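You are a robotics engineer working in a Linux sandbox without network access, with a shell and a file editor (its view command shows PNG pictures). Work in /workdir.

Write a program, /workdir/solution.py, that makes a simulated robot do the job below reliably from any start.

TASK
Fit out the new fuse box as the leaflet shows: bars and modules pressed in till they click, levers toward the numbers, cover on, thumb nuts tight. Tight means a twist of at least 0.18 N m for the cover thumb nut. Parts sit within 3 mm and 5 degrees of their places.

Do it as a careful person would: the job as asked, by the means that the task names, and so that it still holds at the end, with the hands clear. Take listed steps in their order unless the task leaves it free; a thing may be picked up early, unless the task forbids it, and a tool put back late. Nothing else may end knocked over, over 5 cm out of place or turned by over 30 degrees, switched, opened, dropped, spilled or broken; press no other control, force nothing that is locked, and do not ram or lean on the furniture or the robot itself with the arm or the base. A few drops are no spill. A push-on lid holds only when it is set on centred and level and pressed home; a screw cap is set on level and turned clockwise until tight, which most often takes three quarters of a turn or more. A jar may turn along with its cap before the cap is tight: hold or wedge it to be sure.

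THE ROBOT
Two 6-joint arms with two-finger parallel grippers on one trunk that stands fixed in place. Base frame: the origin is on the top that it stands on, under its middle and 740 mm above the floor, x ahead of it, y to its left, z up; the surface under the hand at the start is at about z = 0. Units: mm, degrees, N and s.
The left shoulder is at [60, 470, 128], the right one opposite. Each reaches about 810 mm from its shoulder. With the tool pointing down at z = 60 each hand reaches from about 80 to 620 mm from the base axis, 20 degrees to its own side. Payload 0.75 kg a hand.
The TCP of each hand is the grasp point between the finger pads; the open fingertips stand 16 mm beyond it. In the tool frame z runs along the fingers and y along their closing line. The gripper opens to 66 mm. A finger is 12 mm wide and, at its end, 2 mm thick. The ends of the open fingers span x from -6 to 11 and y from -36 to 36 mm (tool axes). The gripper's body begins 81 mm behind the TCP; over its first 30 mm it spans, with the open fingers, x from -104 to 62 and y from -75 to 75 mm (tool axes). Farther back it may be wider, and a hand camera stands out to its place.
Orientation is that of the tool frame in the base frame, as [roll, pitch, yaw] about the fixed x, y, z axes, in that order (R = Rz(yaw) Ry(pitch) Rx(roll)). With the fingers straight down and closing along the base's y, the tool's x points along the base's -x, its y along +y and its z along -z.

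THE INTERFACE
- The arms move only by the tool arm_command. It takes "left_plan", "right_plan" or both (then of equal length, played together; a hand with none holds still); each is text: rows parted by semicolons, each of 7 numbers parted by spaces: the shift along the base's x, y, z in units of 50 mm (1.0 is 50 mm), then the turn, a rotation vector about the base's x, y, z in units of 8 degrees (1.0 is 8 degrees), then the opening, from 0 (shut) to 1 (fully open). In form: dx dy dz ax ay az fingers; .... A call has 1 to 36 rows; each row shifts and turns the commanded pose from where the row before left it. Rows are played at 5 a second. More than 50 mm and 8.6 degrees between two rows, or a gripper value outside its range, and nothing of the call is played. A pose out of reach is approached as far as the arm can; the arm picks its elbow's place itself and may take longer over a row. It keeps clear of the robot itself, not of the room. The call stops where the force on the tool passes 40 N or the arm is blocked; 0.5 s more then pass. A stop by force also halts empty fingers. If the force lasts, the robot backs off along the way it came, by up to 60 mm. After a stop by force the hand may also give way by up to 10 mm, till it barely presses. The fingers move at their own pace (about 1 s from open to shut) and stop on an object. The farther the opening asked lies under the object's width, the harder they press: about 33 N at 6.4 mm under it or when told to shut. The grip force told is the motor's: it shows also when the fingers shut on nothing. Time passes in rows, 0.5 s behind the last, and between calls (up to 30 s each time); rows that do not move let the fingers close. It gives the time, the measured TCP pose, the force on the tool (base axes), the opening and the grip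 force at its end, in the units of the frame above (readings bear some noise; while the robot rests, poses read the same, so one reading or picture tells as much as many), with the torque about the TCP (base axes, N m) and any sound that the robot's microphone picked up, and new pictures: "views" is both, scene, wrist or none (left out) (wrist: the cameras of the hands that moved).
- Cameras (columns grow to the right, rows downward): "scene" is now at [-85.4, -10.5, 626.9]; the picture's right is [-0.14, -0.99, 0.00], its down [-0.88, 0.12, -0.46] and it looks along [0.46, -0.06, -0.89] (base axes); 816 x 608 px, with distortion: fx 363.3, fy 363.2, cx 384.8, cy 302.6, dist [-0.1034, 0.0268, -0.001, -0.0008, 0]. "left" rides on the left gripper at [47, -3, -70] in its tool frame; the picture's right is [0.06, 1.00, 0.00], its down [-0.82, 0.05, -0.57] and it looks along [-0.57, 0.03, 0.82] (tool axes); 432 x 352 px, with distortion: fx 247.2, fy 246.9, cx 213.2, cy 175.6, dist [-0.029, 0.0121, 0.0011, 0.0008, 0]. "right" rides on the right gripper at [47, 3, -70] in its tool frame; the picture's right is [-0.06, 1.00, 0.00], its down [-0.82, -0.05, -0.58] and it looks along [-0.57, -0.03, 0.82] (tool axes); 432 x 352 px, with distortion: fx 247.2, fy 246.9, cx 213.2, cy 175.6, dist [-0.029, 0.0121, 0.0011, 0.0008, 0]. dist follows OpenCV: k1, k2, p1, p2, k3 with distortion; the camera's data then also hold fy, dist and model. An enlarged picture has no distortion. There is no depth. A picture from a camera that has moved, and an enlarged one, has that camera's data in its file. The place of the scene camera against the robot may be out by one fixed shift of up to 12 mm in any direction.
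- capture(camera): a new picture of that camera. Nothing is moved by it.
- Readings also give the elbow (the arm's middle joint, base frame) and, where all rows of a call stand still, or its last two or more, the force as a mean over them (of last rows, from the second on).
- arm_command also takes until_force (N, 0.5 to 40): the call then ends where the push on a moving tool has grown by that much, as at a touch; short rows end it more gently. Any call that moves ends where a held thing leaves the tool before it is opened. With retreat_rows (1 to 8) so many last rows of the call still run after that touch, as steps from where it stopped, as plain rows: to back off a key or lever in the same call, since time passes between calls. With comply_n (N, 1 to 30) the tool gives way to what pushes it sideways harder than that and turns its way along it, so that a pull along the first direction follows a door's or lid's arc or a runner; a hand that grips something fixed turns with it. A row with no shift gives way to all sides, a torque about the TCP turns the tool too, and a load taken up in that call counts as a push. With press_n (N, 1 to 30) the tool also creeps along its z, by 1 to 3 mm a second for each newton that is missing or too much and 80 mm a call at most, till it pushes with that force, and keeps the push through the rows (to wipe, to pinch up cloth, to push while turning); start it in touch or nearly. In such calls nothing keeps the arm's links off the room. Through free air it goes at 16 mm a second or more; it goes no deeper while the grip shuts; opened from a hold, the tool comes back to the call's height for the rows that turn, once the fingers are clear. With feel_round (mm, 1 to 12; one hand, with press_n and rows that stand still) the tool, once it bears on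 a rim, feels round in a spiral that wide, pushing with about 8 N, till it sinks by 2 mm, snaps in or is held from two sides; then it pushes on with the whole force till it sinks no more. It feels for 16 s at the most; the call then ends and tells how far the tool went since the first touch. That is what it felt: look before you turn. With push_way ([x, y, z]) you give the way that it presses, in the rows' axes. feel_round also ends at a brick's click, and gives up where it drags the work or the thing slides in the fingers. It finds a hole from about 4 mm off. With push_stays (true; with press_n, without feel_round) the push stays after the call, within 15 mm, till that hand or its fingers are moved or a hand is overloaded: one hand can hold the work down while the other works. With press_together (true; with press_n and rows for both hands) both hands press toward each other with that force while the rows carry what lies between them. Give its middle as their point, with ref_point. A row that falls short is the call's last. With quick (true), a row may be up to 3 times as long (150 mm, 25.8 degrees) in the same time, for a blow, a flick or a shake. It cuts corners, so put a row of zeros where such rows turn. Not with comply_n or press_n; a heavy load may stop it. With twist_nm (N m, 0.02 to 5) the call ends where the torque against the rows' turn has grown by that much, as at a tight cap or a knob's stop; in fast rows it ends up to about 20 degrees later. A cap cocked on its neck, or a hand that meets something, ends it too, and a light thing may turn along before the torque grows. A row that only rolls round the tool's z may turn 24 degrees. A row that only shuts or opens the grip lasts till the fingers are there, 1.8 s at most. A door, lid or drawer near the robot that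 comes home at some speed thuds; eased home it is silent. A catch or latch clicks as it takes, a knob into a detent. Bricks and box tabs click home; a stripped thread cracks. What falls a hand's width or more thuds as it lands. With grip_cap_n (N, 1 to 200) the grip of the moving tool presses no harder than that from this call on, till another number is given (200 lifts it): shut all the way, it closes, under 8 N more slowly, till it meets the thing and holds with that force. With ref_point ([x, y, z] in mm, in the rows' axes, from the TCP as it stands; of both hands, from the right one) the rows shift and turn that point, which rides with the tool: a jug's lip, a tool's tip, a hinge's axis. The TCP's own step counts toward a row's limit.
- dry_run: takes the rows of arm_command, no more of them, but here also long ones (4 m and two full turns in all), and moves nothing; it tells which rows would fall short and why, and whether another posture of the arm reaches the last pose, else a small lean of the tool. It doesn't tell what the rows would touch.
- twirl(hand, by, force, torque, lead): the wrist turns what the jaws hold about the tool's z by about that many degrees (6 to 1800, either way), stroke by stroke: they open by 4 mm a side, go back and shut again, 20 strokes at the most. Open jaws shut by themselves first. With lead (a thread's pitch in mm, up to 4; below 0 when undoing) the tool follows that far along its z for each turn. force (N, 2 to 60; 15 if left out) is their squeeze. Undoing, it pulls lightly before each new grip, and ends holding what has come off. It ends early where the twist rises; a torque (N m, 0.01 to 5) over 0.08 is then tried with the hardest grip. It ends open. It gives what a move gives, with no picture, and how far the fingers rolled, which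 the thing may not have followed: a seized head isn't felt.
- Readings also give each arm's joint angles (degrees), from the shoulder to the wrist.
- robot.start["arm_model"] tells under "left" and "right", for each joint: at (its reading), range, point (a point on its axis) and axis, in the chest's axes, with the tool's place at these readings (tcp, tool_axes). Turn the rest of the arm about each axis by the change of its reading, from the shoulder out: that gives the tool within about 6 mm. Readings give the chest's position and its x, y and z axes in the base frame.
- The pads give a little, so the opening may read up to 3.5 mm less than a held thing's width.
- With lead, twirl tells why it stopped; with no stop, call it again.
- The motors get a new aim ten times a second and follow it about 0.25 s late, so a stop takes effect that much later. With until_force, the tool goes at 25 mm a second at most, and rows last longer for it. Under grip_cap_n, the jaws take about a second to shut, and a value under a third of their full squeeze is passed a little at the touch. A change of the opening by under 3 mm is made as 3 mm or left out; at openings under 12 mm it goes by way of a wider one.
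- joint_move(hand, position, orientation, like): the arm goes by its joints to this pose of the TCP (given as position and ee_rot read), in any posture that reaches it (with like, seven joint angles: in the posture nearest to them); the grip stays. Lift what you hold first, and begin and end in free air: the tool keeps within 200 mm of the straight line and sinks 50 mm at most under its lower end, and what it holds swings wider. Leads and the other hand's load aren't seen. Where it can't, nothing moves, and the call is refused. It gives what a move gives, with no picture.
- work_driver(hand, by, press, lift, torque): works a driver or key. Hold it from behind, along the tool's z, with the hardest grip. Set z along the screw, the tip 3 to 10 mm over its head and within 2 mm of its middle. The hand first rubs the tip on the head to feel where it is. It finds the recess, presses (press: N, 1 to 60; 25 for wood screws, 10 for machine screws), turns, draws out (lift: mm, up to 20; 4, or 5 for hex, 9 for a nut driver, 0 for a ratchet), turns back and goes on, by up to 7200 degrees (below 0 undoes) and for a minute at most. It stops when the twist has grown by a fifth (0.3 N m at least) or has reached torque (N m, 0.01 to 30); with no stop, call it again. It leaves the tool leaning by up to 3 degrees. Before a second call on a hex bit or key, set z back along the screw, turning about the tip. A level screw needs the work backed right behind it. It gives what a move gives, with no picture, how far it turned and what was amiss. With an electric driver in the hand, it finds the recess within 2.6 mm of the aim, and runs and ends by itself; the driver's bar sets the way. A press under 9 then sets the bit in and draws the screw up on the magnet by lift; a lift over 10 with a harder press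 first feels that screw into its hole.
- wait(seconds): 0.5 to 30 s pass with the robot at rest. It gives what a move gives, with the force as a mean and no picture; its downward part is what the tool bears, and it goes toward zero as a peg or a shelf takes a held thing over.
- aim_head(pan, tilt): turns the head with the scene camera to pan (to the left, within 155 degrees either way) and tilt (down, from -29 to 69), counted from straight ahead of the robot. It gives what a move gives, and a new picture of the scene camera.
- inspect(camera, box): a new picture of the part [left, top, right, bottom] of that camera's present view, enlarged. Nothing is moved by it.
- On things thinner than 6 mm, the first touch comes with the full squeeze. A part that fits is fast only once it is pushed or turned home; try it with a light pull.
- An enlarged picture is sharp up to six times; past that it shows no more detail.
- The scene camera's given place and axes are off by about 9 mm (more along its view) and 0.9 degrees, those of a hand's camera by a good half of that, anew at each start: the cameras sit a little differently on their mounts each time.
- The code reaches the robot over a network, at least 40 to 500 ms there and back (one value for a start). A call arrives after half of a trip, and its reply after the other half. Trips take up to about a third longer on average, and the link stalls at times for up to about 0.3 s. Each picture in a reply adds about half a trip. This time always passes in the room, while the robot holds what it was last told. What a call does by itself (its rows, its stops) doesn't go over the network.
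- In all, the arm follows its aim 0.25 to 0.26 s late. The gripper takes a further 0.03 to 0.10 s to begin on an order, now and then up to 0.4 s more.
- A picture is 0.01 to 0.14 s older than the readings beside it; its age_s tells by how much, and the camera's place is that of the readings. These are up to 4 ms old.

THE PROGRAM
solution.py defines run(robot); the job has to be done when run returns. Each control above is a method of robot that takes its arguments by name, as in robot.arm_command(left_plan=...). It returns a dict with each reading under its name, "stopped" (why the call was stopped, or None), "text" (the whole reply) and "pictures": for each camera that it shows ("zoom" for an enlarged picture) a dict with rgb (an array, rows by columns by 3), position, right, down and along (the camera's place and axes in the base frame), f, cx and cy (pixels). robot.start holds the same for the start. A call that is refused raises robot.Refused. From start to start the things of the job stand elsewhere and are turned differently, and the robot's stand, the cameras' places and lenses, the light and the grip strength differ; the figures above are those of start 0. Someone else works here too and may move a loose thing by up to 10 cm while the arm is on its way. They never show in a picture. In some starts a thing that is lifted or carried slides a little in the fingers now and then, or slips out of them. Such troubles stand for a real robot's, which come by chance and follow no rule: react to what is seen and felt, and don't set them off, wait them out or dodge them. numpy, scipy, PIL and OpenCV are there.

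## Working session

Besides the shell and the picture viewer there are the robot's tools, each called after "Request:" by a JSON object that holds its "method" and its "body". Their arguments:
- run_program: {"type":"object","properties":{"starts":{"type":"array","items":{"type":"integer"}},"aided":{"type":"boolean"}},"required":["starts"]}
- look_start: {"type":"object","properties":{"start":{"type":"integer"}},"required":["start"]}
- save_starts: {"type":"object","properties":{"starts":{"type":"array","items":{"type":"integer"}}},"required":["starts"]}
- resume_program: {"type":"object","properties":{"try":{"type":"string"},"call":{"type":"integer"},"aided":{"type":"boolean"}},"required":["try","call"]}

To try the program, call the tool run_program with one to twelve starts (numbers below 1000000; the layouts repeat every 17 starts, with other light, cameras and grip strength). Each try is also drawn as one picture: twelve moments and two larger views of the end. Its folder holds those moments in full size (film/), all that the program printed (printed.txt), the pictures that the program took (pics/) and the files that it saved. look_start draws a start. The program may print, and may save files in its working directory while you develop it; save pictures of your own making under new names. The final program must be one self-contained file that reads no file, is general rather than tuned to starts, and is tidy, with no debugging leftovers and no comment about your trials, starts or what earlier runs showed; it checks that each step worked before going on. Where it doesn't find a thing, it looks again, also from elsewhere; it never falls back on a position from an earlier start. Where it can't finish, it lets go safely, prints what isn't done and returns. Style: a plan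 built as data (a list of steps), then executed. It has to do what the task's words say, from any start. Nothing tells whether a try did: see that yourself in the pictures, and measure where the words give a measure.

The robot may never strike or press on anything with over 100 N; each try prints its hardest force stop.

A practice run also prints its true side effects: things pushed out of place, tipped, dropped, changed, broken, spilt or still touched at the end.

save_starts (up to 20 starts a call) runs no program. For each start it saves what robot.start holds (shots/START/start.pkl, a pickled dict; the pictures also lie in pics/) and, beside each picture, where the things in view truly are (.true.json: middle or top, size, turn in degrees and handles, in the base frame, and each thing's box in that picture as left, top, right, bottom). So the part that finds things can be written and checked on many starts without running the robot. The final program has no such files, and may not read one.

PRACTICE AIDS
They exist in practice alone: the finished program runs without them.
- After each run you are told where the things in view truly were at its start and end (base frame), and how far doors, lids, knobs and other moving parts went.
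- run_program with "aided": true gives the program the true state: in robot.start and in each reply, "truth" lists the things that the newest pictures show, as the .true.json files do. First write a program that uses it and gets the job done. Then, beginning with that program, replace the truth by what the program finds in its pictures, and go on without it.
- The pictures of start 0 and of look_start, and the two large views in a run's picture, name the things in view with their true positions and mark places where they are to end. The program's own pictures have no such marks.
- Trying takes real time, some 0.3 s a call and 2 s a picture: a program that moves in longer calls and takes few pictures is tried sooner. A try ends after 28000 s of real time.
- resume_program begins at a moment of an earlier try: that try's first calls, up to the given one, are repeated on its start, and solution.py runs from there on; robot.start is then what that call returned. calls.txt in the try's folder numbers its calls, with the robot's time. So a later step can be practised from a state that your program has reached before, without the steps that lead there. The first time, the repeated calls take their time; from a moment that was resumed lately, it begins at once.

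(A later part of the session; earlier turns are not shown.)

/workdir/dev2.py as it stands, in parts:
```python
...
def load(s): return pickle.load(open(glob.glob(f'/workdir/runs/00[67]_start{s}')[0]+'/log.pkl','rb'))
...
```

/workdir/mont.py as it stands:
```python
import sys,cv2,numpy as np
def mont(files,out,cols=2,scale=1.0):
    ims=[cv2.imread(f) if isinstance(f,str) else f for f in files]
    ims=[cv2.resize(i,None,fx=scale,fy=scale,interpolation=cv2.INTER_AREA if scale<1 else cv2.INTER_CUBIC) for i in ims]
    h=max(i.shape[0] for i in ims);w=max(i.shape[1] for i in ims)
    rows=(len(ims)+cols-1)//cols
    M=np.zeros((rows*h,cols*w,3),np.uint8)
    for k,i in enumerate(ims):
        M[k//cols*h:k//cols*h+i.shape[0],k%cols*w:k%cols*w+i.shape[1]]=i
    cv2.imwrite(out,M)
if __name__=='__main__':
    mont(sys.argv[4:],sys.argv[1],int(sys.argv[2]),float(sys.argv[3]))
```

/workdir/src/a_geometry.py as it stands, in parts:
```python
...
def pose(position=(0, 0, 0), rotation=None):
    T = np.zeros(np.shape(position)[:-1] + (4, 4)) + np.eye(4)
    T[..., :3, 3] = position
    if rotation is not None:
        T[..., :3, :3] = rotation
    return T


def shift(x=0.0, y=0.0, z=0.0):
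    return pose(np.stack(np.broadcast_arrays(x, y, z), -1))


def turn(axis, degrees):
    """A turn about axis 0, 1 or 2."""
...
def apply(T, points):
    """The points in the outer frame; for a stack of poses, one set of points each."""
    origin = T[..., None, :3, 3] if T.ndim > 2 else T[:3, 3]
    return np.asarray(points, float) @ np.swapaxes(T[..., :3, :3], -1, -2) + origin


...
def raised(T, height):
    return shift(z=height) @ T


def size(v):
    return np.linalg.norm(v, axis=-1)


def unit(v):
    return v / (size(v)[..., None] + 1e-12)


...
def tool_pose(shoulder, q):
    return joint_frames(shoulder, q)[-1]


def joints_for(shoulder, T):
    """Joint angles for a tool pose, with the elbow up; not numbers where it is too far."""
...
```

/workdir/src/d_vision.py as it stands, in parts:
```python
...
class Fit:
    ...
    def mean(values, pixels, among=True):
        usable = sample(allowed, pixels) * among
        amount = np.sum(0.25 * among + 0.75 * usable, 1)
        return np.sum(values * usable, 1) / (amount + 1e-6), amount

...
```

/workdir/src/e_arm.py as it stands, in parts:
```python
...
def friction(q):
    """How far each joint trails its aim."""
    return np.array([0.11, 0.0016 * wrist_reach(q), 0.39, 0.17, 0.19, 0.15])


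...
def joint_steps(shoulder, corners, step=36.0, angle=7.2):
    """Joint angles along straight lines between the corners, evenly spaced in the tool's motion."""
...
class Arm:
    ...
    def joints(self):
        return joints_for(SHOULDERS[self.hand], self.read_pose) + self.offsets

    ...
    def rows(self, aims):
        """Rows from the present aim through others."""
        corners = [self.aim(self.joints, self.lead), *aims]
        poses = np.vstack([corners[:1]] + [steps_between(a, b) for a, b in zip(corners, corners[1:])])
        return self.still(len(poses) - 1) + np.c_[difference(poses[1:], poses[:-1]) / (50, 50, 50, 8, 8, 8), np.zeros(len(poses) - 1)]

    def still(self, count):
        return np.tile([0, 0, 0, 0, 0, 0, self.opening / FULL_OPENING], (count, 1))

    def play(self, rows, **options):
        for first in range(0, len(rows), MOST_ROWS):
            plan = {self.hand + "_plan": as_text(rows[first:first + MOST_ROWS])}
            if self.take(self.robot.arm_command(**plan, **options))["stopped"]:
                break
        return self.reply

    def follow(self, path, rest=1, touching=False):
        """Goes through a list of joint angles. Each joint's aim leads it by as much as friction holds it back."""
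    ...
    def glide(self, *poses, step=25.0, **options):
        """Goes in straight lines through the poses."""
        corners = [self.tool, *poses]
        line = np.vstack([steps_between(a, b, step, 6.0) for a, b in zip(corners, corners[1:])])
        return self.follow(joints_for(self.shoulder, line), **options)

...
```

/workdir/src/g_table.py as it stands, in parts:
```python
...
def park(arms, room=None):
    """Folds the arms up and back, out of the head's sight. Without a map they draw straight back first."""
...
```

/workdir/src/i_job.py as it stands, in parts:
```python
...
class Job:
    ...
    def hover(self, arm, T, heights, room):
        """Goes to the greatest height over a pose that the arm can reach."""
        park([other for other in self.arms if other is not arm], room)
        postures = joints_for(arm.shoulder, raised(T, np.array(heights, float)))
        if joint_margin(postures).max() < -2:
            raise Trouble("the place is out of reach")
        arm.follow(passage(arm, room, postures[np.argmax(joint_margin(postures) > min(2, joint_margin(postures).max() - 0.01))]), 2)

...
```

View /workdir/view/m.png

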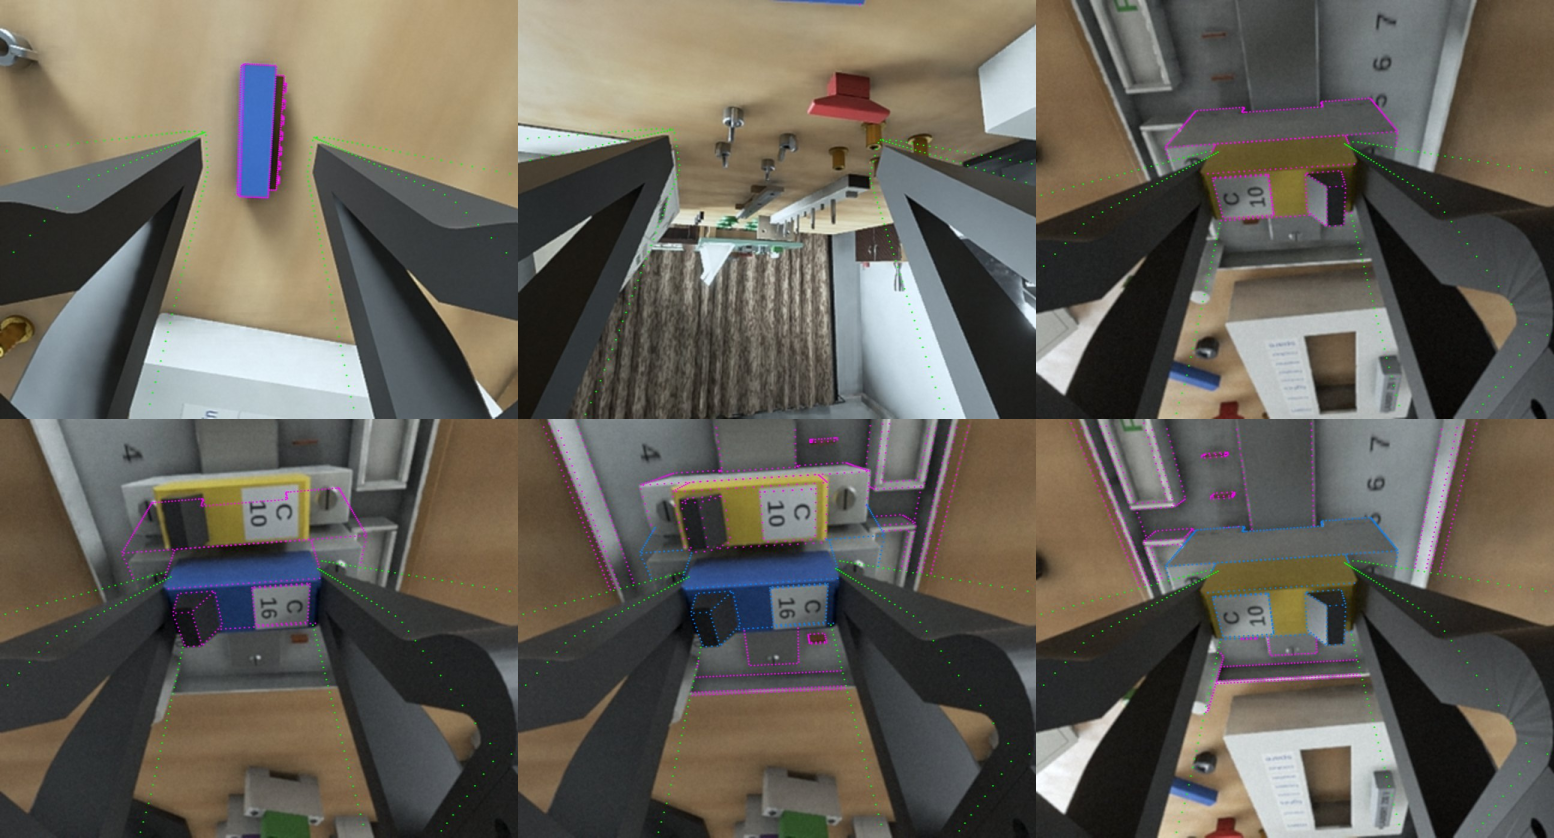

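View /workdir/runs/022_start48/film.png

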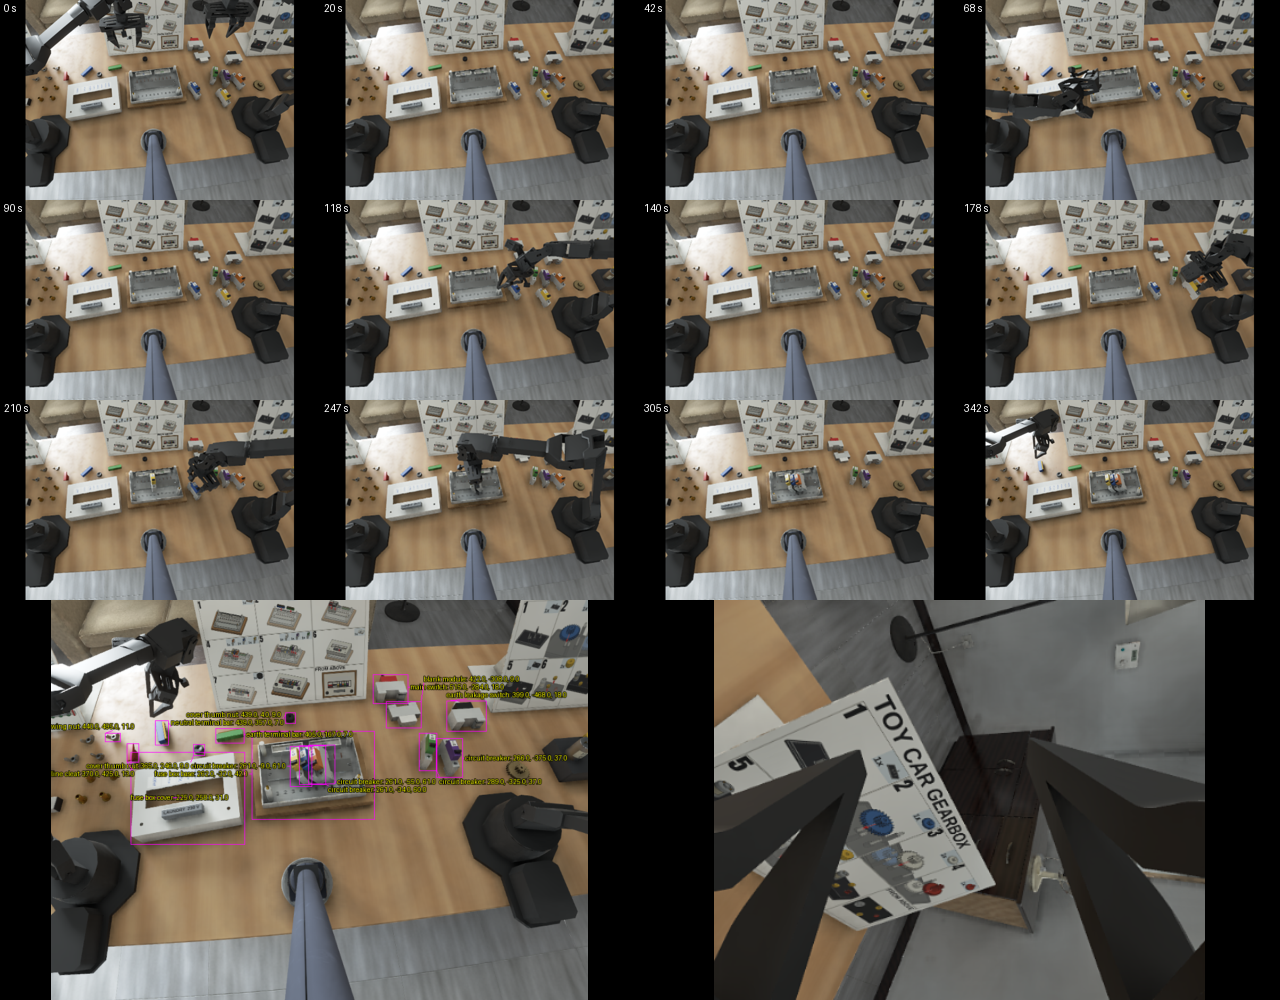

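```bash
cd /workdir/runs/022_start48; sed -n 10,37p log.txt; sed -n 47,72p log.txt; cd /workdir; python3 mont.py view/m.png 3 0.6 runs/022_start48/n0051.jpg runs/022_start48/n0054.jpg runs/022_start48/n0057.jpg runs/022_start48/n0060.jpg runs/022_start48/n0063.jpg runs/022_start48/n0066.jpg
```

```text
10 c122 t178 load 0.61 44.10 [-1.4 -0.7  0.5  0.  -0.1  0.1]
11 c124 t181 load 0.46 44.10 [ 0.1 -0.  -0.2  0.1 -0.   0. ]
12 c124 t181 base 0.46 [ 2.1  1.2 -5.7  0.1 -0.2  0.1]
13 c124 t181 hover [ 2.3 -3.  98.7  0.2 -0.4 -0.1]
14 c126 t183 load 0.43 44.10 [-0.1  0.   0.1 -0.  -0.  -0.1]
15 c126 t183 base 0.43 [ 0.1 -0.3 -0.8 -0.5  0.1  0.3]
16 c126 t183 line [ 0.  0. 82.] [ 0.8 -0.7  1.   0.1  0.6 -0.4]
17 c128 t185 load 0.43 44.10 [ 0.1 -0.4 -0.   0.3  0.2  0.2]
18 c128 t185 base 0.49 [-1.9 -0.3  5.5  1.2  0.3 -0. ]
19 c128 t185 line [ 0.  0. 30.] [ 0.6  4.2 -3.9  0.8 -1.2  0. ]
20 c130 t187 load 0.45 44.10 [-0.1  0.3  0.  -0.2 -0.1 -0.1]
21 c130 t187 base 0.55 [-0.7 -0.7  1.3 -0.4  0.6  0.1]
22 c130 t187 line [ 0.  0. 30.] [ 0.1 -1.4 -2.9  0.3 -0.1  0.2]
23 c132 t188 load 0.44 44.10 [ 0.1 -0.  -0.1  0.   0.1 -0.1]
24 c132 t188 base 0.56 [-0.1  0.1  0.1 -0.1 -0.  -0.1]
25 c132 t188 line [ 0  0 18] [ 3.4 -1.9 -2.2 -0.2 -0.4  0.3]
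26 c134 t190 load 0.44 44.10 [-0.  -0.1  0.1  0.1  0.   0. ]
27 c134 t190 base 0.55 [ 0.1  0.2  0.   0.1  0.  -0. ]
28 c134 t190 line [ 0  0 18] [-0.7  0.2  2.2  0.2  0.2 -0.3]
29 c136 t192 load 0.43 44.10 [ 0.1  0.  -0.1 -0.   0.   0. ]
30 c136 t192 base 0.54 [-0.  -0.3 -0.2 -0.  -0.2  0. ]
31 c136 t192 lowered [-0.5 -0.   5.7  0.1  0.5 -0.5] [-0.8, -0.7, 7.5] False
32 c138 t195 load 0.43 44.10 [ 0.1  0.1 -0.1 -0.1  0.  -0. ]
33 c138 t195 base 0.54 [ 0.1 -0.   0.2 -0.   0.1 -0.1]
34 c138 t195 >> press 8 False [-0.  -0.3  4.4  0.   0.4 -0.5] [1.7, 2.6, -6.8] None
35 c140 t198 load 0.44 44.10 [-0.4 -0.2 -0.   0.2 -0.4  0. ]
36 c140 t198 base 0.54 [-0.6 -1.2  0.1  0.  -0.   0. ]
37 c140 t198 >> press 14 True [ 0.8 -0.1  1.6  0.2  0.4 -0.3] [-0.4, -1.7, -9.5] None
47 c153 t215 load 0.40 44.10 [ 0.5 -0.5  0.3 -0.  -0.   0. ]
48 c155 t218 load 0.40 44.10 [-0.2  0.1 -0.  -0.1 -0.2 -0. ]
49 c155 t218 base 0.42 [-0.6 -2.1  0.2  1.   0.7  0.5]
50 c155 t218 hover [ 0.4  0.9 96.   0.8 -1.6 -0.2]
51 c157 t219 load 0.39 44.10 [ 0.1  0.1 -0.2 -0.1 -0.   0. ]
52 c157 t219 base 0.44 [-0.   0.5 -0.4  0.6  0.  -0. ]
53 c157 t219 line [ 5.  0. 82.] [-0.2  1.7  0.1  0.  -0.4 -0.2]
54 c159 t222 load 0.45 44.10 [-0.  -0.2  0.1  0.1  0.   0. ]
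55 c159 t222 base 0.46 [-0.3 -0.6  0.9 -0.7 -0.2  0. ]
56 c159 t222 line [ 5.  0. 30.] [ 0.6  1.3  0.9 -0.2  1.   0.1]
57 c161 t223 load 0.37 44.10 [-1.2 -0.2 -0.1  0.2 -1.1  0.1]
58 c161 t223 base 0.44 [ 0.3 -0.2 -0.2 -0.2 -0.1 -0.2]
59 c161 t223 line [ 0  0 18] [ 1.2  0.6  0.  -0.1 -0.7  0.2]
60 c163 t225 load 0.26 44.10 [13.1  0.1 -0.7 -0.1 10.9 -0.5]
61 c163 t225 base 0.44 [-0.   1.4 -0.2 -1.   0.  -0.3]
62 c163 t225 line [ 0  0 18] [-9.6  1.6 -0.  -0.  11.8  1.1]
63 c165 t227 load 0.30 44.10 [ 0.1 -0.4 -1.4  0.1  0.8 -1. ]
64 c165 t227 base 0.46 [-0.2 -0.2  0.1 -0.1  0.  -0.1]
65 c165 t227 line [ 0  0 18] [-1.1  0.5  1.8  0.1  1.3  0.8]
66 c167 t229 load 0.36 44.10 [-8.8  0.1  1.9  0.1 -8.   1.5]
67 c167 t229 base 0.45 [ 0.2  0.  -0.1 -0.   0.   0.2]
68 c167 t229 line [ 0  0 18] [ 9.7 -0.1 -2.2  0.1 -8.2 -1.4]
69 c169 t231 load 0.32 44.10 [ 0.5  0.  -1.7 -0.2 -0.8 -0.2]
70 c169 t231 base 0.45 [ 0.   0.4  0.1 -0.1  0.2 -0. ]
71 c169 t231 lowered [ 5.5 -0.2  8.   1.1 -8.3 -1.2] [-0.5, 2.8, 15.3] False
72 c171 t234 load 0.29 44.10 [ 0.8 -0.1 -0.7  0.   0.4 -1.2]
```

View /workdir/view/m.png

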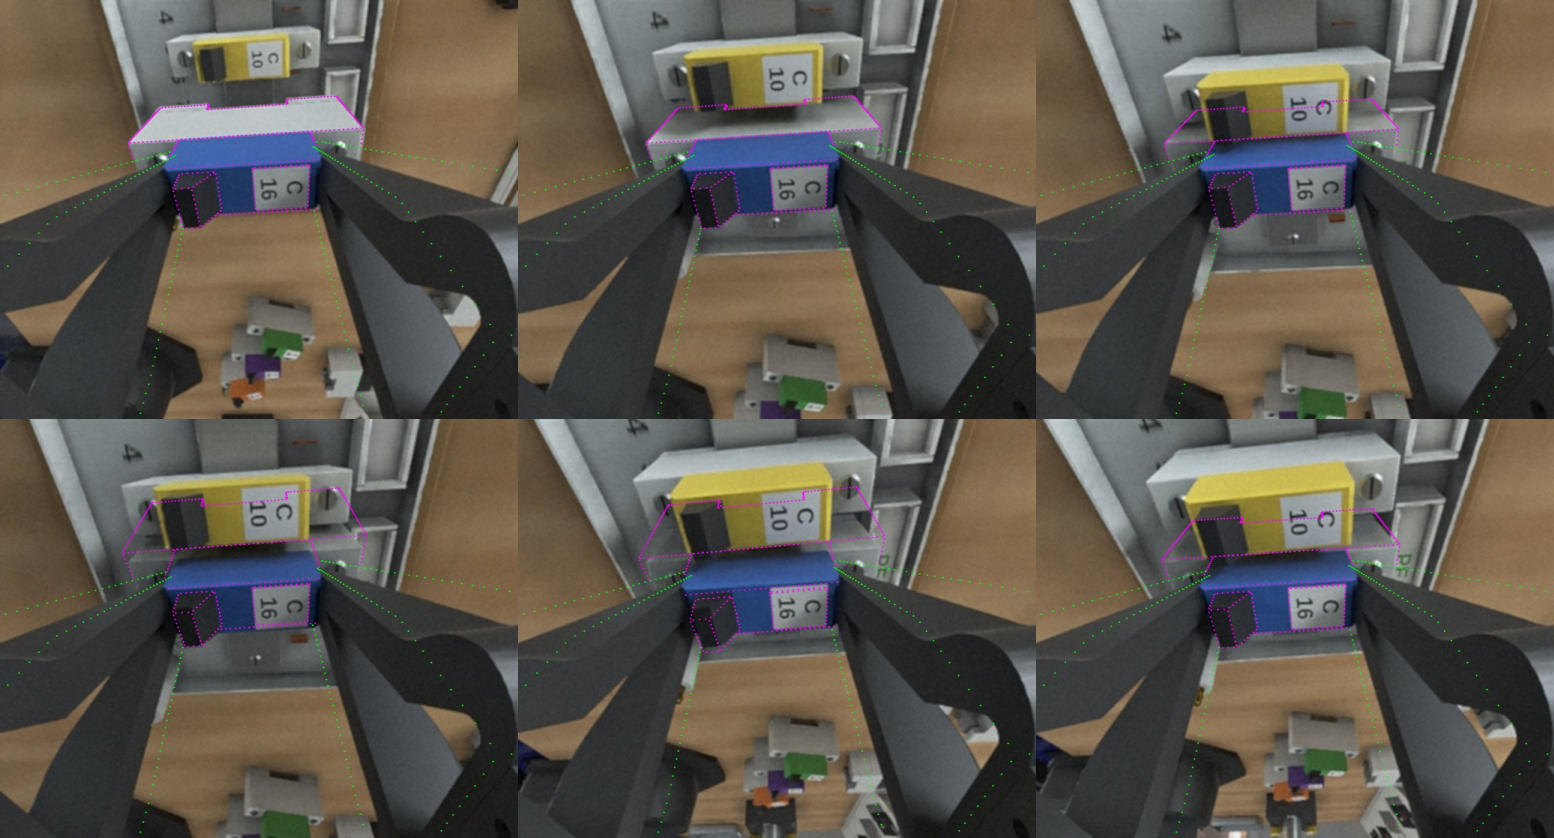

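```bash
cd /workdir/runs/022_start48; grep -A16 -E '^c(127|129|131|133|135|137|139) ' replies.txt | grep -E '^c|right_(position|joint|force|ee_rot)|heard|stopp'; head -30 replies.txt; cat /workdir/f4.py | head -70
```

```text
c127 arm_command {'right_plan': 6}
right_position: [265.0, -14.4, 115.7]
right_ee_rot: [-178.7, 0.8, -87.1]
right_force: [0.6, 0.9, 0.6]
c129 arm_command {'right_plan': 5}
right_position: [260.4, -15.2, 118.2]
right_ee_rot: [-179.5, 1.4, -86.9]
right_force: [0.7, 0.9, -0.5]
c131 arm_command {'right_plan': 3}
right_position: [260.6, -17.9, 106.8]
right_ee_rot: [-180.0, 1.0, -87.0]
right_force: [-1.5, -4.0, -1.3]
c133 arm_command {'right_plan': 5}
right_position: [262.2, -14.5, 111.4]
right_ee_rot: [-179.8, 1.7, -87.4]
right_force: [-0.1, -2.6, 0.0]
c135 arm_command {'right_plan': 6}
right_position: [261.5, -15.0, 97.0]
right_ee_rot: [-179.8, 2.0, -87.5]
right_force: [-0.8, -0.7, 7.5]
c137 arm_command {'right_plan': 10}
right_position: [261.5, -15.1, 95.5]
right_ee_rot: [-179.7, 2.0, -87.6]
right_force: [1.7, 2.6, -6.8]
right_joint angles: [65.8, 29.1, 0.0, 73.6, 0.7, 75.4, -26.8]
c139 arm_command {'right_plan': 10}
right_position: [260.8, -17.3, 92.8]
right_ee_rot: [-179.8, 1.6, -87.3]
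right_force: [-0.4, -1.7, -9.5]
right_joint angles: [65.9, 29.1, 0.0, 74.1, 0.5, 75.3, -26.9]
c112 arm_command {'right_plan': 33}
time_s: 168.9
left_position: [405.1, 539.2, 383.7]
left_ee_rot: [114.8, -10.4, 97.2]
left_force: [0.7, 0.4, 0.9]
left_mean force: [0.11, -0.33, -0.09]
left_moment: [0.01, 0.01, -0.03]
left_gripper_width: 39.8
left_finger_force: 0.0
left_joint angles: [-10.7, -35.2, 0.0, 114.0, -2.1, 35.6, -99.3]
left_elbow: [-62.1, 447.0, 408.2]
right_position: [163.0, -330.9, 157.3]
right_ee_rot: [-178.5, 0.1, -73.4]
right_force: [1.2, 0.0, 0.3]
right_mean force: [0.97, 1.23, 0.81]
right_moment: [0.06, -0.07, 0.01]
right_gripper_width: 58.9
right_finger_force: 0.1
right_joint angles: [54.4, -35.8, 0.0, 135.2, -0.9, 79.3, -52.1]
right_elbow: [-13.9, -573.0, 405.8]
right joints allow a turn about the tool's z of: [220.0, -120.0]
chest position: [0.1, 0.1, 128.0]
chest axes: [[1.0, 0.0, 0.0], [0.0, 1.0, 0.0], [0.0, 0.0, 1.0]]
head pan, tilt: [-5.7, 64.3]
c114 arm_command {'right_plan': 7}
time_s: 171.4
left_position: [405.1, 539.2, 383.7]
left_ee_rot: [114.8, -10.4, 97.2]
left_force: [0.1, 0.5, -0.7]
left_mean force: [0.03, 0.22, -0.05]
from lib import *
blocks=[]
log=pickle.load(open('runs/020_start17/st.pkl','rb'));S=SHOULDERS['left']
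A=np.array([l['aim'] for l in log]);Q=joints_for(S,np.array([l['read'] for l in log]));F=np.array([l['force'][2] for l in log]);stop=[i for i,l in enumerate(log) if l['stopped']][0]
ok=(F<4)&np.array([l['tag'] not in('up','over') for l in log])
blocks+=[(S,A[:stop],Q[:stop],ok[:stop],False),(S,A[stop+3:],Q[stop+3:],ok[stop+3:],True)]
for s in (17,19,22):
    _,log=pickle.load(open(f'runs/015_start{s}/fr.pkl','rb'))
    for h in SHOULDERS:
        P=np.array([pose(l['reply'][h+'_position'],Rotation.from_euler('xyz',l['reply'][h+'_ee_rot'],degrees=True).as_matrix()) for l in log])[:148]
        blocks.append((SHOULDERS[h],np.array([l['aims'][h] for l in log])[:148],joints_for(SHOULDERS[h],P),np.ones(148,bool),True))
def res(p,full=False):
    out=[[] for _ in range(6)]
    for k,(S,A,Q,ok,free) in enumerate(blocks):
        C=joints_for(S,moved(A,p[12+6*k:18+6*k]*free));d=np.diff(Q,axis=0,prepend=Q[:1]);dc=np.diff(C,axis=0,prepend=C[:1]);r=wrist_reach(Q);fr=np.sin(np.radians(Q[:,1]+Q[:,2]));o=np.ones(len(r))
        f=np.c_[p[0]*o,p[1]+p[2]*r/500,p[3]*o,p[4]*o,p[5]*o,p[6]*o];sg=np.c_[0*o,p[7]+p[8]*r/500,p[9]*fr+p[10]*r/500,0*o,p[11]*o,0*o]
        e=C-Q-np.sign(d)*f+sg;use=(np.abs(dc)>2*f+0.3)&(np.sign(d)==np.sign(dc))&ok[:,None]
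        if full or 'U' not in globals() or len(U)<=k: pass
        for j in range(6): out[j].append(e[USE[k][:,j],j])
    out=[np.concatenate(o) for o in out]
    return out if full else np.concatenate(out+[p[12:]*0.001])
USE=[]
for S,A,Q,ok,free in blocks:
    C=joints_for(S,A);d=np.diff(Q,axis=0,prepend=Q[:1]);dc=np.diff(C,axis=0,prepend=C[:1]);USE.append((np.abs(dc)>np.array([.6,2.0,1.4,.8,.8,.6]))&(np.sign(d)==np.sign(dc))&ok[:,None])
p=least_squares(res,np.r_[np.zeros(12),np.zeros(6*len(blocks))],loss='soft_l1',f_scale=0.3).x
print('f waist',p[0],'sh',p[1:3],'el,fr,wr,roll',p[3:7],'sag sh',p[7:9],'el',p[9:11],'wr',p[11]);print(p[12:].reshape(-1,6));print([(len(o),round(o.std(),2)) for o in res(p,True)])
```

```bash
cd /workdir; cat > solution.py <<'EOF'
import sys; sys.path.insert(0,'/workdir')
from lib import *
def slow(arm,T,shares):
    q0=arm.joints;q=joints_for(arm.shoulder,T);moving=np.abs(q-q0)>0.05
    lead=np.where(moving,np.sign(q-q0)*friction(q),arm.lead);q=np.where(moving,q,q0)
    a0,a1=q0+arm.lead-sag(q0),q+lead-sag(q)
    aims=[tool_pose(SHOULDERS[arm.hand],a0+s*(a1-a0)) for s in shares]
    arm.play(np.vstack([arm.rows(aims),arm.still(1)]));arm.lead=lead
    return q
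def run(robot):
    arms=[Arm(robot,h) for h in SHOULDERS];park(arms);rng=np.random.default_rng(int(abs(arms[0].read_mount[0,3])*1000)%1000);log=[]
    prof={'one':[1],'lin4':np.linspace(0,1,5)[1:],'ease8':1-(1-np.linspace(0,1,9)[1:])**2.5,'ease14':1-(1-np.linspace(0,1,15)[1:])**2.5}
    for arm in arms:
        for rep in range(3):
            P=shift(rng.uniform(200,330),rng.uniform(-60,100)*arm.side,170)@turn(2,rng.uniform(-60,60))@DOWN
            arm.follow(joint_steps(arm.shoulder,[arm.joints,joints_for(arm.shoulder,raised(P,80))]))
            for name in list(prof)*1:
                u=unit(np.r_[rng.standard_normal(2),0])
                arm.glide(raised(P,70))
                for k,(a,z) in enumerate([(5,40),(3,22),(1,14),(0,11),(0,5)]):
                    T=pose(a*u+np.r_[rng.normal(0,0.4,2),z])@P;q0=arm.joints;l0=arm.lead
                    q=slow(arm,T,prof[name] if k else 1-(1-np.linspace(0,1,5)[1:])**2 if name=='one' else prof[name])
                    log.append(dict(hand=arm.hand,name=name,k=k,q0=q0,q=q,got=arm.joints,l0=l0,l1=arm.lead,T=T,tool=arm.tool))
        park([arm])
    pickle.dump(log,open('ctl.pkl','wb'))
EOF
```

```text
(no output)
```

Request:
{"method": "run_program", "body": {"starts": [17,19,22]}}

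```text
start 17: the program crashed; ended at 60 s after 27 calls; force stops 0; side effects: none; picture: runs/023_start17/film.png
truly, at the start (base frame, mm): fuse box base middle [234.0, -80.0, 42.0], turned -91.0 degrees; fuse box cover middle [150.0, 215.0, 31.0], turned -86.0 degrees; neutral terminal bar middle [395.0, -48.0, 7.0], turned 124.0 degrees; earth terminal bar middle [473.0, 334.0, 7.0], turned 86.0 degrees; main switch middle [304.0, -294.0, 18.0], turned 148.0 degrees; earth leakage switch middle [391.0, -489.0, 18.0], turned 101.0 degrees; circuit breaker middle [97.0, -312.0, 37.0], turned -114.0 degrees; circuit breaker middle [200.0, -252.0, 37.0], turned -87.0 degrees; circuit breaker middle [236.0, -506.0, 37.0], turned -88.0 degrees; circuit breaker middle [197.0, -334.0, 37.0], turned -69.0 degrees; circuit breaker middle [297.0, -389.0, 37.0], turned -91.0 degrees; blank module middle [450.0, -374.0, 9.0], turned 148.0 degrees; cover thumb nut middle [350.0, 102.0, 9.0], turned 132.0 degrees; cover thumb nut middle [393.0, -138.0, 9.0], turned 147.0 degrees; fuse box leaflet middle [539.0, -55.0, 133.0], turned -90.0 degrees; line cleat middle [320.0, 375.0, 13.0], turned -84.0 degrees
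truly, at the end (base frame, mm): fuse box base middle [234.0, -80.0, 42.0], turned -91.0 degrees; fuse box cover middle [150.0, 215.0, 31.0], turned -86.0 degrees; neutral terminal bar middle [395.0, -48.0, 7.0], turned 124.0 degrees; earth terminal bar middle [473.0, 334.0, 7.0], turned 86.0 degrees; main switch middle [304.0, -294.0, 18.0], turned 148.0 degrees; earth leakage switch middle [391.0, -489.0, 18.0], turned 101.0 degrees; circuit breaker middle [97.0, -312.0, 37.0], turned -114.0 degrees; circuit breaker middle [200.0, -252.0, 37.0], turned -87.0 degrees; circuit breaker middle [236.0, -506.0, 37.0], turned -88.0 degrees; circuit breaker middle [197.0, -334.0, 37.0], turned -69.0 degrees; circuit breaker middle [297.0, -389.0, 37.0], turned -91.0 degrees; blank module middle [450.0, -374.0, 9.0], turned 148.0 degrees; cover thumb nut middle [350.0, 102.0, 9.0], turned 132.0 degrees; cover thumb nut middle [393.0, -138.0, 9.0], turned 147.0 degrees; fuse box leaflet middle [539.0, -55.0, 133.0], turned -90.0 degrees; line cleat middle [320.0, 375.0, 13.0], turned -84.0 degrees
  r = _umath_linalg.det(a, signature=signature)
Traceback (most recent call last):
  File "solution.py", line 16, in run
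    arm.follow(joint_steps(arm.shoulder,[arm.joints,joints_for(arm.shoulder,raised(P,80))]))
               ~~~~~~~~~~~^^^^^^^^^^^^^^^^^^^^^^^^^^^^^^^^^^^^^^^^^^^^^^^^^^^^^^^^^^^^^^^^^
  File "/workdir/src/e_arm.py", line 34, in joint_steps
    change = difference(poses[1:], poses[:-1])
  File "/workdir/src/a_geometry.py", line 67, in difference
    between = Rotation.from_matrix(A[..., :3, :3] @ np.swapaxes(B[..., :3, :3], -1, -2))
  File "scipy/spatial/transform/_rotation.pyx", line 1159, in scipy.spatial.transform._rotation.Rotation.from_matrix
numpy.linalg.LinAlgError: SVD did not converge

start 19: the program crashed; ended at 8 s after 2 calls; force stops 0; side effects: none; picture: runs/023_start19/film.png
truly, at the start (base frame, mm): fuse box base middle [246.0, -49.0, 42.0], turned -83.0 degrees; fuse box cover middle [236.0, 257.0, 31.0], turned 37.0 degrees; neutral terminal bar middle [472.0, 241.0, 7.0], turned -132.0 degrees; earth terminal bar middle [496.0, 314.0, 7.0], turned -5.0 degrees; main switch middle [455.0, -331.0, 18.0], turned -174.0 degrees; earth leakage switch middle [167.0, -260.0, 18.0], turned -3.0 degrees; circuit breaker middle [318.0, -323.0, 37.0], turned -113.0 degrees; circuit breaker middle [305.0, -234.0, 37.0], turned -96.0 degrees; circuit breaker middle [261.0, -467.0, 37.0], turned -75.0 degrees; circuit breaker middle [265.0, -275.0, 37.0], turned -90.0 degrees; circuit breaker middle [222.0, -405.0, 37.0], turned -79.0 degrees; blank module middle [380.0, -451.0, 9.0], turned 31.0 degrees; cover thumb nut middle [431.0, 91.0, 9.0], turned -120.0 degrees; cover thumb nut middle [395.0, 13.0, 9.0], turned 178.0 degrees; fuse box leaflet middle [578.0, -19.0, 133.0], turned -90.0 degrees; line cleat middle [370.0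, 425.0, 13.0], turned -84.0 degrees
truly, at the end (base frame, mm): fuse box base middle [246.0, -49.0, 42.0], turned -83.0 degrees; fuse box cover middle [236.0, 257.0, 31.0], turned 37.0 degrees; neutral terminal bar middle [472.0, 241.0, 7.0], turned -132.0 degrees; earth terminal bar middle [496.0, 314.0, 7.0], turned -5.0 degrees; main switch middle [455.0, -331.0, 18.0], turned -174.0 degrees; earth leakage switch middle [167.0, -260.0, 18.0], turned -3.0 degrees; circuit breaker middle [318.0, -323.0, 37.0], turned -113.0 degrees; circuit breaker middle [305.0, -234.0, 37.0], turned -96.0 degrees; circuit breaker middle [261.0, -467.0, 37.0], turned -75.0 degrees; circuit breaker middle [265.0, -275.0, 37.0], turned -90.0 degrees; circuit breaker middle [222.0, -405.0, 37.0], turned -79.0 degrees; blank module middle [380.0, -451.0, 9.0], turned 31.0 degrees; cover thumb nut middle [431.0, 91.0, 9.0], turned -120.0 degrees; cover thumb nut middle [395.0, 13.0, 9.0], turned 178.0 degrees; wing nut middle [380.0, 525.0, 11.0], turned -98.0 degrees; wing nut middle [440.0, 570.0, 11.0], turned -70.0 degrees
  r = _umath_linalg.det(a, signature=signature)
Traceback (most recent call last):
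  File "solution.py", line 16, in run
    arm.follow(joint_steps(arm.shoulder,[arm.joints,joints_for(arm.shoulder,raised(P,80))]))
               ~~~~~~~~~~~^^^^^^^^^^^^^^^^^^^^^^^^^^^^^^^^^^^^^^^^^^^^^^^^^^^^^^^^^^^^^^^^^
  File "/workdir/src/e_arm.py", line 34, in joint_steps
    change = difference(poses[1:], poses[:-1])
  File "/workdir/src/a_geometry.py", line 67, in difference
    between = Rotation.from_matrix(A[..., :3, :3] @ np.swapaxes(B[..., :3, :3], -1, -2))
  File "scipy/spatial/transform/_rotation.pyx", line 1159, in scipy.spatial.transform._rotation.Rotation.from_matrix
numpy.linalg.LinAlgError: SVD did not converge

start 22: the program crashed; ended at 110 s after 52 calls; force stops 0; side effects: none; picture: runs/023_start22/film.png
truly, at the start (base frame, mm): fuse box base middle [204.0, 68.0, 42.0], turned -174.0 degrees; fuse box cover middle [330.0, 384.0, 31.0], turned -172.0 degrees; neutral terminal bar middle [419.0, 49.0, 7.0], turned 162.0 degrees; earth terminal bar middle [543.0, 399.0, 7.0], turned -128.0 degrees; main switch middle [416.0, -50.0, 37.0], turned -103.0 degrees; earth leakage switch middle [314.0, -401.0, 18.0], turned -19.0 degrees; circuit breaker middle [151.0, -123.0, 37.0], turned -84.0 degrees; circuit breaker middle [284.0, -82.0, 37.0], turned -113.0 degrees; circuit breaker middle [187.0, -225.0, 37.0], turned -95.0 degrees; circuit breaker middle [298.0, -165.0, 37.0], turned -53.0 degrees; circuit breaker middle [177.0, -300.0, 37.0], turned -60.0 degrees; blank module middle [436.0, -286.0, 9.0], turned -143.0 degrees; cover thumb nut middle [337.0, -238.0, 9.0], turned 15.0 degrees; cover thumb nut middle [389.0, 239.0, 9.0], turned 123.0 degrees; fuse box leaflet middle [594.0, 100.0, 133.0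], turned -89.0 degrees; line cleat middle [370.0, 525.0, 13.0], turned -84.0 degrees
truly, at the end (base frame, mm): fuse box base middle [204.0, 68.0, 42.0], turned -174.0 degrees; fuse box cover middle [330.0, 384.0, 31.0], turned -172.0 degrees; neutral terminal bar middle [419.0, 49.0, 7.0], turned 162.0 degrees; main switch middle [416.0, -50.0, 37.0], turned -103.0 degrees; earth leakage switch middle [314.0, -401.0, 18.0], turned -19.0 degrees; circuit breaker middle [151.0, -123.0, 37.0], turned -84.0 degrees; circuit breaker middle [284.0, -82.0, 37.0], turned -113.0 degrees; circuit breaker middle [187.0, -225.0, 37.0], turned -95.0 degrees; circuit breaker middle [298.0, -165.0, 37.0], turned -53.0 degrees; circuit breaker middle [177.0, -300.0, 37.0], turned -60.0 degrees; blank module middle [436.0, -286.0, 9.0], turned -143.0 degrees; cover thumb nut middle [337.0, -238.0, 9.0], turned 15.0 degrees; cover thumb nut middle [389.0, 239.0, 9.0], turned 123.0 degrees; fuse box leaflet middle [594.0, 100.0, 133.0], turned -89.0 degrees; gearbox leaflet middle [509.0, -675.0, 133.0], turned -90.0 degrees; gearbox thumb nut middle [270.0, -652.0, 53.0], turned -90.0 degrees
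  r = _umath_linalg.det(a, signature=signature)
Traceback (most recent call last):
  File "solution.py", line 16, in run
    arm.follow(joint_steps(arm.shoulder,[arm.joints,joints_for(arm.shoulder,raised(P,80))]))
               ~~~~~~~~~~~^^^^^^^^^^^^^^^^^^^^^^^^^^^^^^^^^^^^^^^^^^^^^^^^^^^^^^^^^^^^^^^^^
  File "/workdir/src/e_arm.py", line 34, in joint_steps
    change = difference(poses[1:], poses[:-1])
  File "/workdir/src/a_geometry.py", line 67, in difference
    between = Rotation.from_matrix(A[..., :3, :3] @ np.swapaxes(B[..., :3, :3], -1, -2))
  File "scipy/spatial/transform/_rotation.pyx", line 1159, in scipy.spatial.transform._rotation.Rotation.from_matrix
numpy.linalg.LinAlgError: SVD did not converge
```

```bash
cd /workdir; sed -i 's/P=shift(rng.uniform(200,330),rng.uniform(-60,100)\*arm.side,170)/P=shift(rng.uniform(200,300),rng.uniform(0,110)*arm.side,120)/' solution.py; python3 - <<'EOF'
import sys; sys.path.insert(0,'/workdir')
from lib import *
print(joints_for(SHOULDERS['left'],shift(300,0,200)@DOWN))
EOF
```

```text
[-62.95  39.96  34.51   0.   105.53 -62.95]
```

Request:
{"method": "run_program", "body": {"starts": [17,19]}}

```text
start 17: the program ran to its end; ended at 326 s after 154 calls; force stops 0; side effects: none; picture: runs/024_start17/film.png
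truly, at the start (base frame, mm): fuse box base middle [234.0, -80.0, 42.0], turned -91.0 degrees; fuse box cover middle [150.0, 215.0, 31.0], turned -86.0 degrees; neutral terminal bar middle [395.0, -48.0, 7.0], turned 124.0 degrees; earth terminal bar middle [473.0, 334.0, 7.0], turned 86.0 degrees; main switch middle [304.0, -294.0, 18.0], turned 148.0 degrees; earth leakage switch middle [391.0, -489.0, 18.0], turned 101.0 degrees; circuit breaker middle [97.0, -312.0, 37.0], turned -114.0 degrees; circuit breaker middle [200.0, -252.0, 37.0], turned -87.0 degrees; circuit breaker middle [236.0, -506.0, 37.0], turned -88.0 degrees; circuit breaker middle [197.0, -334.0, 37.0], turned -69.0 degrees; circuit breaker middle [297.0, -389.0, 37.0], turned -91.0 degrees; blank module middle [450.0, -374.0, 9.0], turned 148.0 degrees; cover thumb nut middle [350.0, 102.0, 9.0], turned 132.0 degrees; cover thumb nut middle [393.0, -138.0, 9.0], turned 147.0 degrees; fuse box leaflet middle [539.0, -55.0, 133.0], turned -90.0 degrees; line cleat middle [320.0, 375.0, 13.0], turned -84.0 degrees
truly, at the end (base frame, mm): fuse box base middle [234.0, -80.0, 42.0], turned -91.0 degrees; fuse box cover middle [150.0, 215.0, 31.0], turned -86.0 degrees; neutral terminal bar middle [395.0, -48.0, 7.0], turned 124.0 degrees; earth terminal bar middle [473.0, 334.0, 7.0], turned 86.0 degrees; main switch middle [304.0, -294.0, 18.0], turned 148.0 degrees; earth leakage switch middle [391.0, -489.0, 18.0], turned 101.0 degrees; circuit breaker middle [97.0, -312.0, 37.0], turned -114.0 degrees; circuit breaker middle [200.0, -252.0, 37.0], turned -87.0 degrees; circuit breaker middle [236.0, -506.0, 37.0], turned -88.0 degrees; circuit breaker middle [197.0, -334.0, 37.0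], turned -69.0 degrees; circuit breaker middle [297.0, -389.0, 37.0], turned -91.0 degrees; blank module middle [450.0, -374.0, 9.0], turned 148.0 degrees; cover thumb nut middle [350.0, 102.0, 9.0], turned 132.0 degrees; cover thumb nut middle [393.0, -138.0, 9.0], turned 147.0 degrees; wing nut middle [390.0, 520.0, 11.0], turned -70.0 degrees; wing nut middle [330.0, 550.0, 11.0], turned -78.0 degrees

start 19: the program ran to its end; ended at 360 s after 154 calls; force stops 0; side effects: none; picture: runs/024_start19/film.png
truly, at the start (base frame, mm): fuse box base middle [246.0, -49.0, 42.0], turned -83.0 degrees; fuse box cover middle [236.0, 257.0, 31.0], turned 37.0 degrees; neutral terminal bar middle [472.0, 241.0, 7.0], turned -132.0 degrees; earth terminal bar middle [496.0, 314.0, 7.0], turned -5.0 degrees; main switch middle [455.0, -331.0, 18.0], turned -174.0 degrees; earth leakage switch middle [167.0, -260.0, 18.0], turned -3.0 degrees; circuit breaker middle [318.0, -323.0, 37.0], turned -113.0 degrees; circuit breaker middle [305.0, -234.0, 37.0], turned -96.0 degrees; circuit breaker middle [261.0, -467.0, 37.0], turned -75.0 degrees; circuit breaker middle [265.0, -275.0, 37.0], turned -90.0 degrees; circuit breaker middle [222.0, -405.0, 37.0], turned -79.0 degrees; blank module middle [380.0, -451.0, 9.0], turned 31.0 degrees; cover thumb nut middle [431.0, 91.0, 9.0], turned -120.0 degrees; cover thumb nut middle [395.0, 13.0, 9.0], turned 178.0 degrees; fuse box leaflet middle [578.0, -19.0, 133.0], turned -90.0 degrees; line cleat middle [370.0, 425.0, 13.0], turned -84.0 degrees
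truly, at the end (base frame, mm): fuse box base middle [246.0, -49.0, 42.0], turned -83.0 degrees; fuse box cover middle [236.0, 257.0, 31.0], turned 37.0 degrees; neutral terminal bar middle [472.0, 241.0, 7.0], turned -132.0 degrees; earth terminal bar middle [496.0, 314.0, 7.0], turned -5.0 degrees; main switch middle [455.0, -331.0, 18.0], turned -174.0 degrees; earth leakage switch middle [167.0, -260.0, 18.0], turned -3.0 degrees; circuit breaker middle [318.0, -323.0, 37.0], turned -113.0 degrees; circuit breaker middle [305.0, -234.0, 37.0], turned -96.0 degrees; circuit breaker middle [261.0, -467.0, 37.0], turned -75.0 degrees; circuit breaker middle [265.0, -275.0, 37.0], turned -90.0 degrees; circuit breaker middle [222.0, -405.0, 37.0], turned -79.0 degrees; blank module middle [380.0, -451.0, 9.0], turned 31.0 degrees; cover thumb nut middle [431.0, 91.0, 9.0], turned -120.0 degrees; cover thumb nut middle [395.0, 13.0, 9.0], turned 178.0 degrees; wing nut middle [380.0, 525.0, 11.0], turned -98.0 degrees; wing nut middle [440.0, 570.0, 11.0], turned -70.0 degrees
```

```bash
cd /workdir; cat > f5.py <<'EOF'
from lib import *
log=sum([pickle.load(open(f,'rb')) for f in glob.glob(sys.argv[1]+'_start*/ctl.pkl')],[])
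names=list(dict.fromkeys(l['name'] for l in log))
for n in names:
    for k in range(5):
        L=[l for l in log if l['name']==n and l['k']==k]
        if not L: continue
        e=np.array([apply(l['tool'],(0,0,66))-apply(l['T'],(0,0,66)) for l in L]);je=np.array([l['got']-l['q'] for l in L])
        print(n,k,'rms xy %.2f z %.2f max xy %.1f'%(np.sqrt((e[:,:2]**2).mean()),np.sqrt((e[:,2]**2).mean()),size(e[:,:2]).max()),'joint mean',je.mean(0),'sd',je.std(0))
for n in names:
  for rev in (0,1):
    out=[]
    for j in range(6):
        L=[l for l in log if l['name']==n and l['k']>0 and (l['l0'][j]*l['l1'][j]<0)==rev]
        e=np.array([(l['got']-l['q'])[j]*np.sign(l['l1'][j]) for l in L]);out.append('%d: %.2f+-%.2f'%(len(e),e.mean(),e.std()) if len(e) else '-')
    print(n,'rev',rev,out)
EOF
python3 f5.py runs/024
```

```text
one 0 rms xy 0.67 z 1.54 max xy 1.9 joint mean [ 0.   -0.01  0.21  0.03 -0.23  0.05] sd [0.14 0.17 0.25 0.09 0.24 0.21]
one 1 rms xy 1.00 z 1.18 max xy 2.6 joint mean [-0.06  0.   -0.08 -0.03  0.13 -0.05] sd [0.14 0.12 0.22 0.17 0.22 0.22]
one 2 rms xy 0.78 z 0.63 max xy 1.7 joint mean [ 0.02  0.   -0.01  0.07 -0.03 -0.11] sd [0.12 0.11 0.18 0.19 0.19 0.16]
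one 3 rms xy 0.79 z 0.79 max xy 1.8 joint mean [ 0.02  0.01  0.08 -0.08 -0.07  0.07] sd [0.08 0.16 0.25 0.22 0.27 0.26]
one 4 rms xy 0.90 z 0.86 max xy 2.2 joint mean [ 0.03 -0.08  0.01  0.03  0.07  0.03] sd [0.09 0.11 0.18 0.23 0.17 0.29]
lin4 0 rms xy 1.21 z 1.87 max xy 3.0 joint mean [-0.05  0.05 -0.36  0.02  0.22  0.  ] sd [0.13 0.15 0.42 0.16 0.36 0.19]
lin4 1 rms xy 1.00 z 1.46 max xy 2.8 joint mean [ 0.01 -0.01  0.15 -0.01 -0.1   0.09] sd [0.09 0.22 0.42 0.17 0.38 0.09]
lin4 2 rms xy 0.97 z 1.59 max xy 2.9 joint mean [ 0.07  0.07 -0.02 -0.11  0.04  0.05] sd [0.07 0.18 0.32 0.17 0.32 0.19]
lin4 3 rms xy 0.91 z 1.38 max xy 1.9 joint mean [ 0.06  0.04 -0.11  0.11  0.04 -0.05] sd [0.08 0.14 0.31 0.1  0.24 0.24]
lin4 4 rms xy 0.71 z 1.03 max xy 1.9 joint mean [-0.07  0.06 -0.08 -0.01  0.07 -0.11] sd [0.08 0.14 0.28 0.14 0.27 0.25]
ease8 0 rms xy 0.96 z 2.50 max xy 3.2 joint mean [ 0.03  0.07 -0.16  0.04  0.02 -0.04] sd [0.08 0.36 0.7  0.19 0.54 0.2 ]
ease8 1 rms xy 1.03 z 1.75 max xy 2.5 joint mean [-0.06  0.09 -0.01  0.02  0.   -0.1 ] sd [0.07 0.19 0.39 0.19 0.33 0.12]
ease8 2 rms xy 1.15 z 1.53 max xy 4.3 joint mean [-0.   -0.04 -0.06 -0.05  0.05  0.09] sd [0.08 0.18 0.4  0.2  0.26 0.19]
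ease8 3 rms xy 0.81 z 1.22 max xy 2.1 joint mean [ 0.04  0.05  0.05 -0.02 -0.04  0.09] sd [0.1  0.1  0.24 0.25 0.23 0.21]
ease8 4 rms xy 0.88 z 1.69 max xy 2.3 joint mean [ 0.01 -0.04 -0.09  0.03  0.05 -0.02] sd [0.07 0.15 0.29 0.14 0.26 0.17]
ease14 0 rms xy 0.82 z 0.97 max xy 2.4 joint mean [ 0.02  0.09 -0.19 -0.01  0.08  0.03] sd [0.13 0.21 0.26 0.18 0.22 0.21]
ease14 1 rms xy 0.81 z 0.94 max xy 1.7 joint mean [-0.05  0.06 -0.02  0.05  0.02  0.01] sd [0.07 0.15 0.25 0.2  0.23 0.18]
ease14 2 rms xy 0.86 z 0.97 max xy 2.2 joint mean [ 0.01  0.04 -0.04 -0.06  0.04  0.04] sd [0.11 0.11 0.18 0.16 0.23 0.15]
ease14 3 rms xy 0.82 z 1.05 max xy 2.0 joint mean [ 0.02 -0.02  0.1  -0.   -0.11  0.  ] sd [0.07 0.15 0.19 0.18 0.2  0.21]
ease14 4 rms xy 1.10 z 1.72 max xy 2.5 joint mean [ 0.    0.02 -0.02 -0.02  0.03 -0.02] sd [0.13 0.17 0.29 0.19 0.29 0.27]
one rev 0 ['27: 0.06+-0.09', '29: 0.03+-0.13', '44: -0.01+-0.22', '20: 0.14+-0.16', '48: -0.03+-0.23', '21: 0.17+-0.22']
one rev 1 ['21: -0.09+-0.09', '19: -0.06+-0.12', '4: 0.10+-0.15', '28: 0.13+-0.17', '-', '27: 0.07+-0.21']
lin4 rev 0 ['29: 0.05+-0.10', '31: 0.09+-0.13', '46: -0.01+-0.35', '18: 0.11+-0.11', '48: -0.01+-0.31', '21: 0.10+-0.23']
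lin4 rev 1 ['19: -0.05+-0.06', '17: -0.03+-0.21', '2: 0.26+-0.13', '30: 0.08+-0.15', '-', '27: 0.05+-0.18']
ease8 rev 0 ['25: 0.02+-0.09', '26: 0.07+-0.16', '42: -0.01+-0.31', '12: 0.16+-0.14', '48: -0.01+-0.27', '20: 0.16+-0.16']
ease8 rev 1 ['23: -0.04+-0.07', '22: 0.01+-0.16', '6: 0.37+-0.35', '36: 0.13+-0.15', '-', '28: 0.06+-0.16']
ease14 rev 0 ['25: 0.05+-0.08', '29: 0.07+-0.13', '48: 0.01+-0.24', '17: 0.13+-0.14', '48: 0.00+-0.25', '20: 0.07+-0.12']
ease14 rev 1 ['23: -0.02+-0.11', '19: -0.02+-0.14', '-', '31: 0.11+-0.15', '-', '28: 0.12+-0.22']
```

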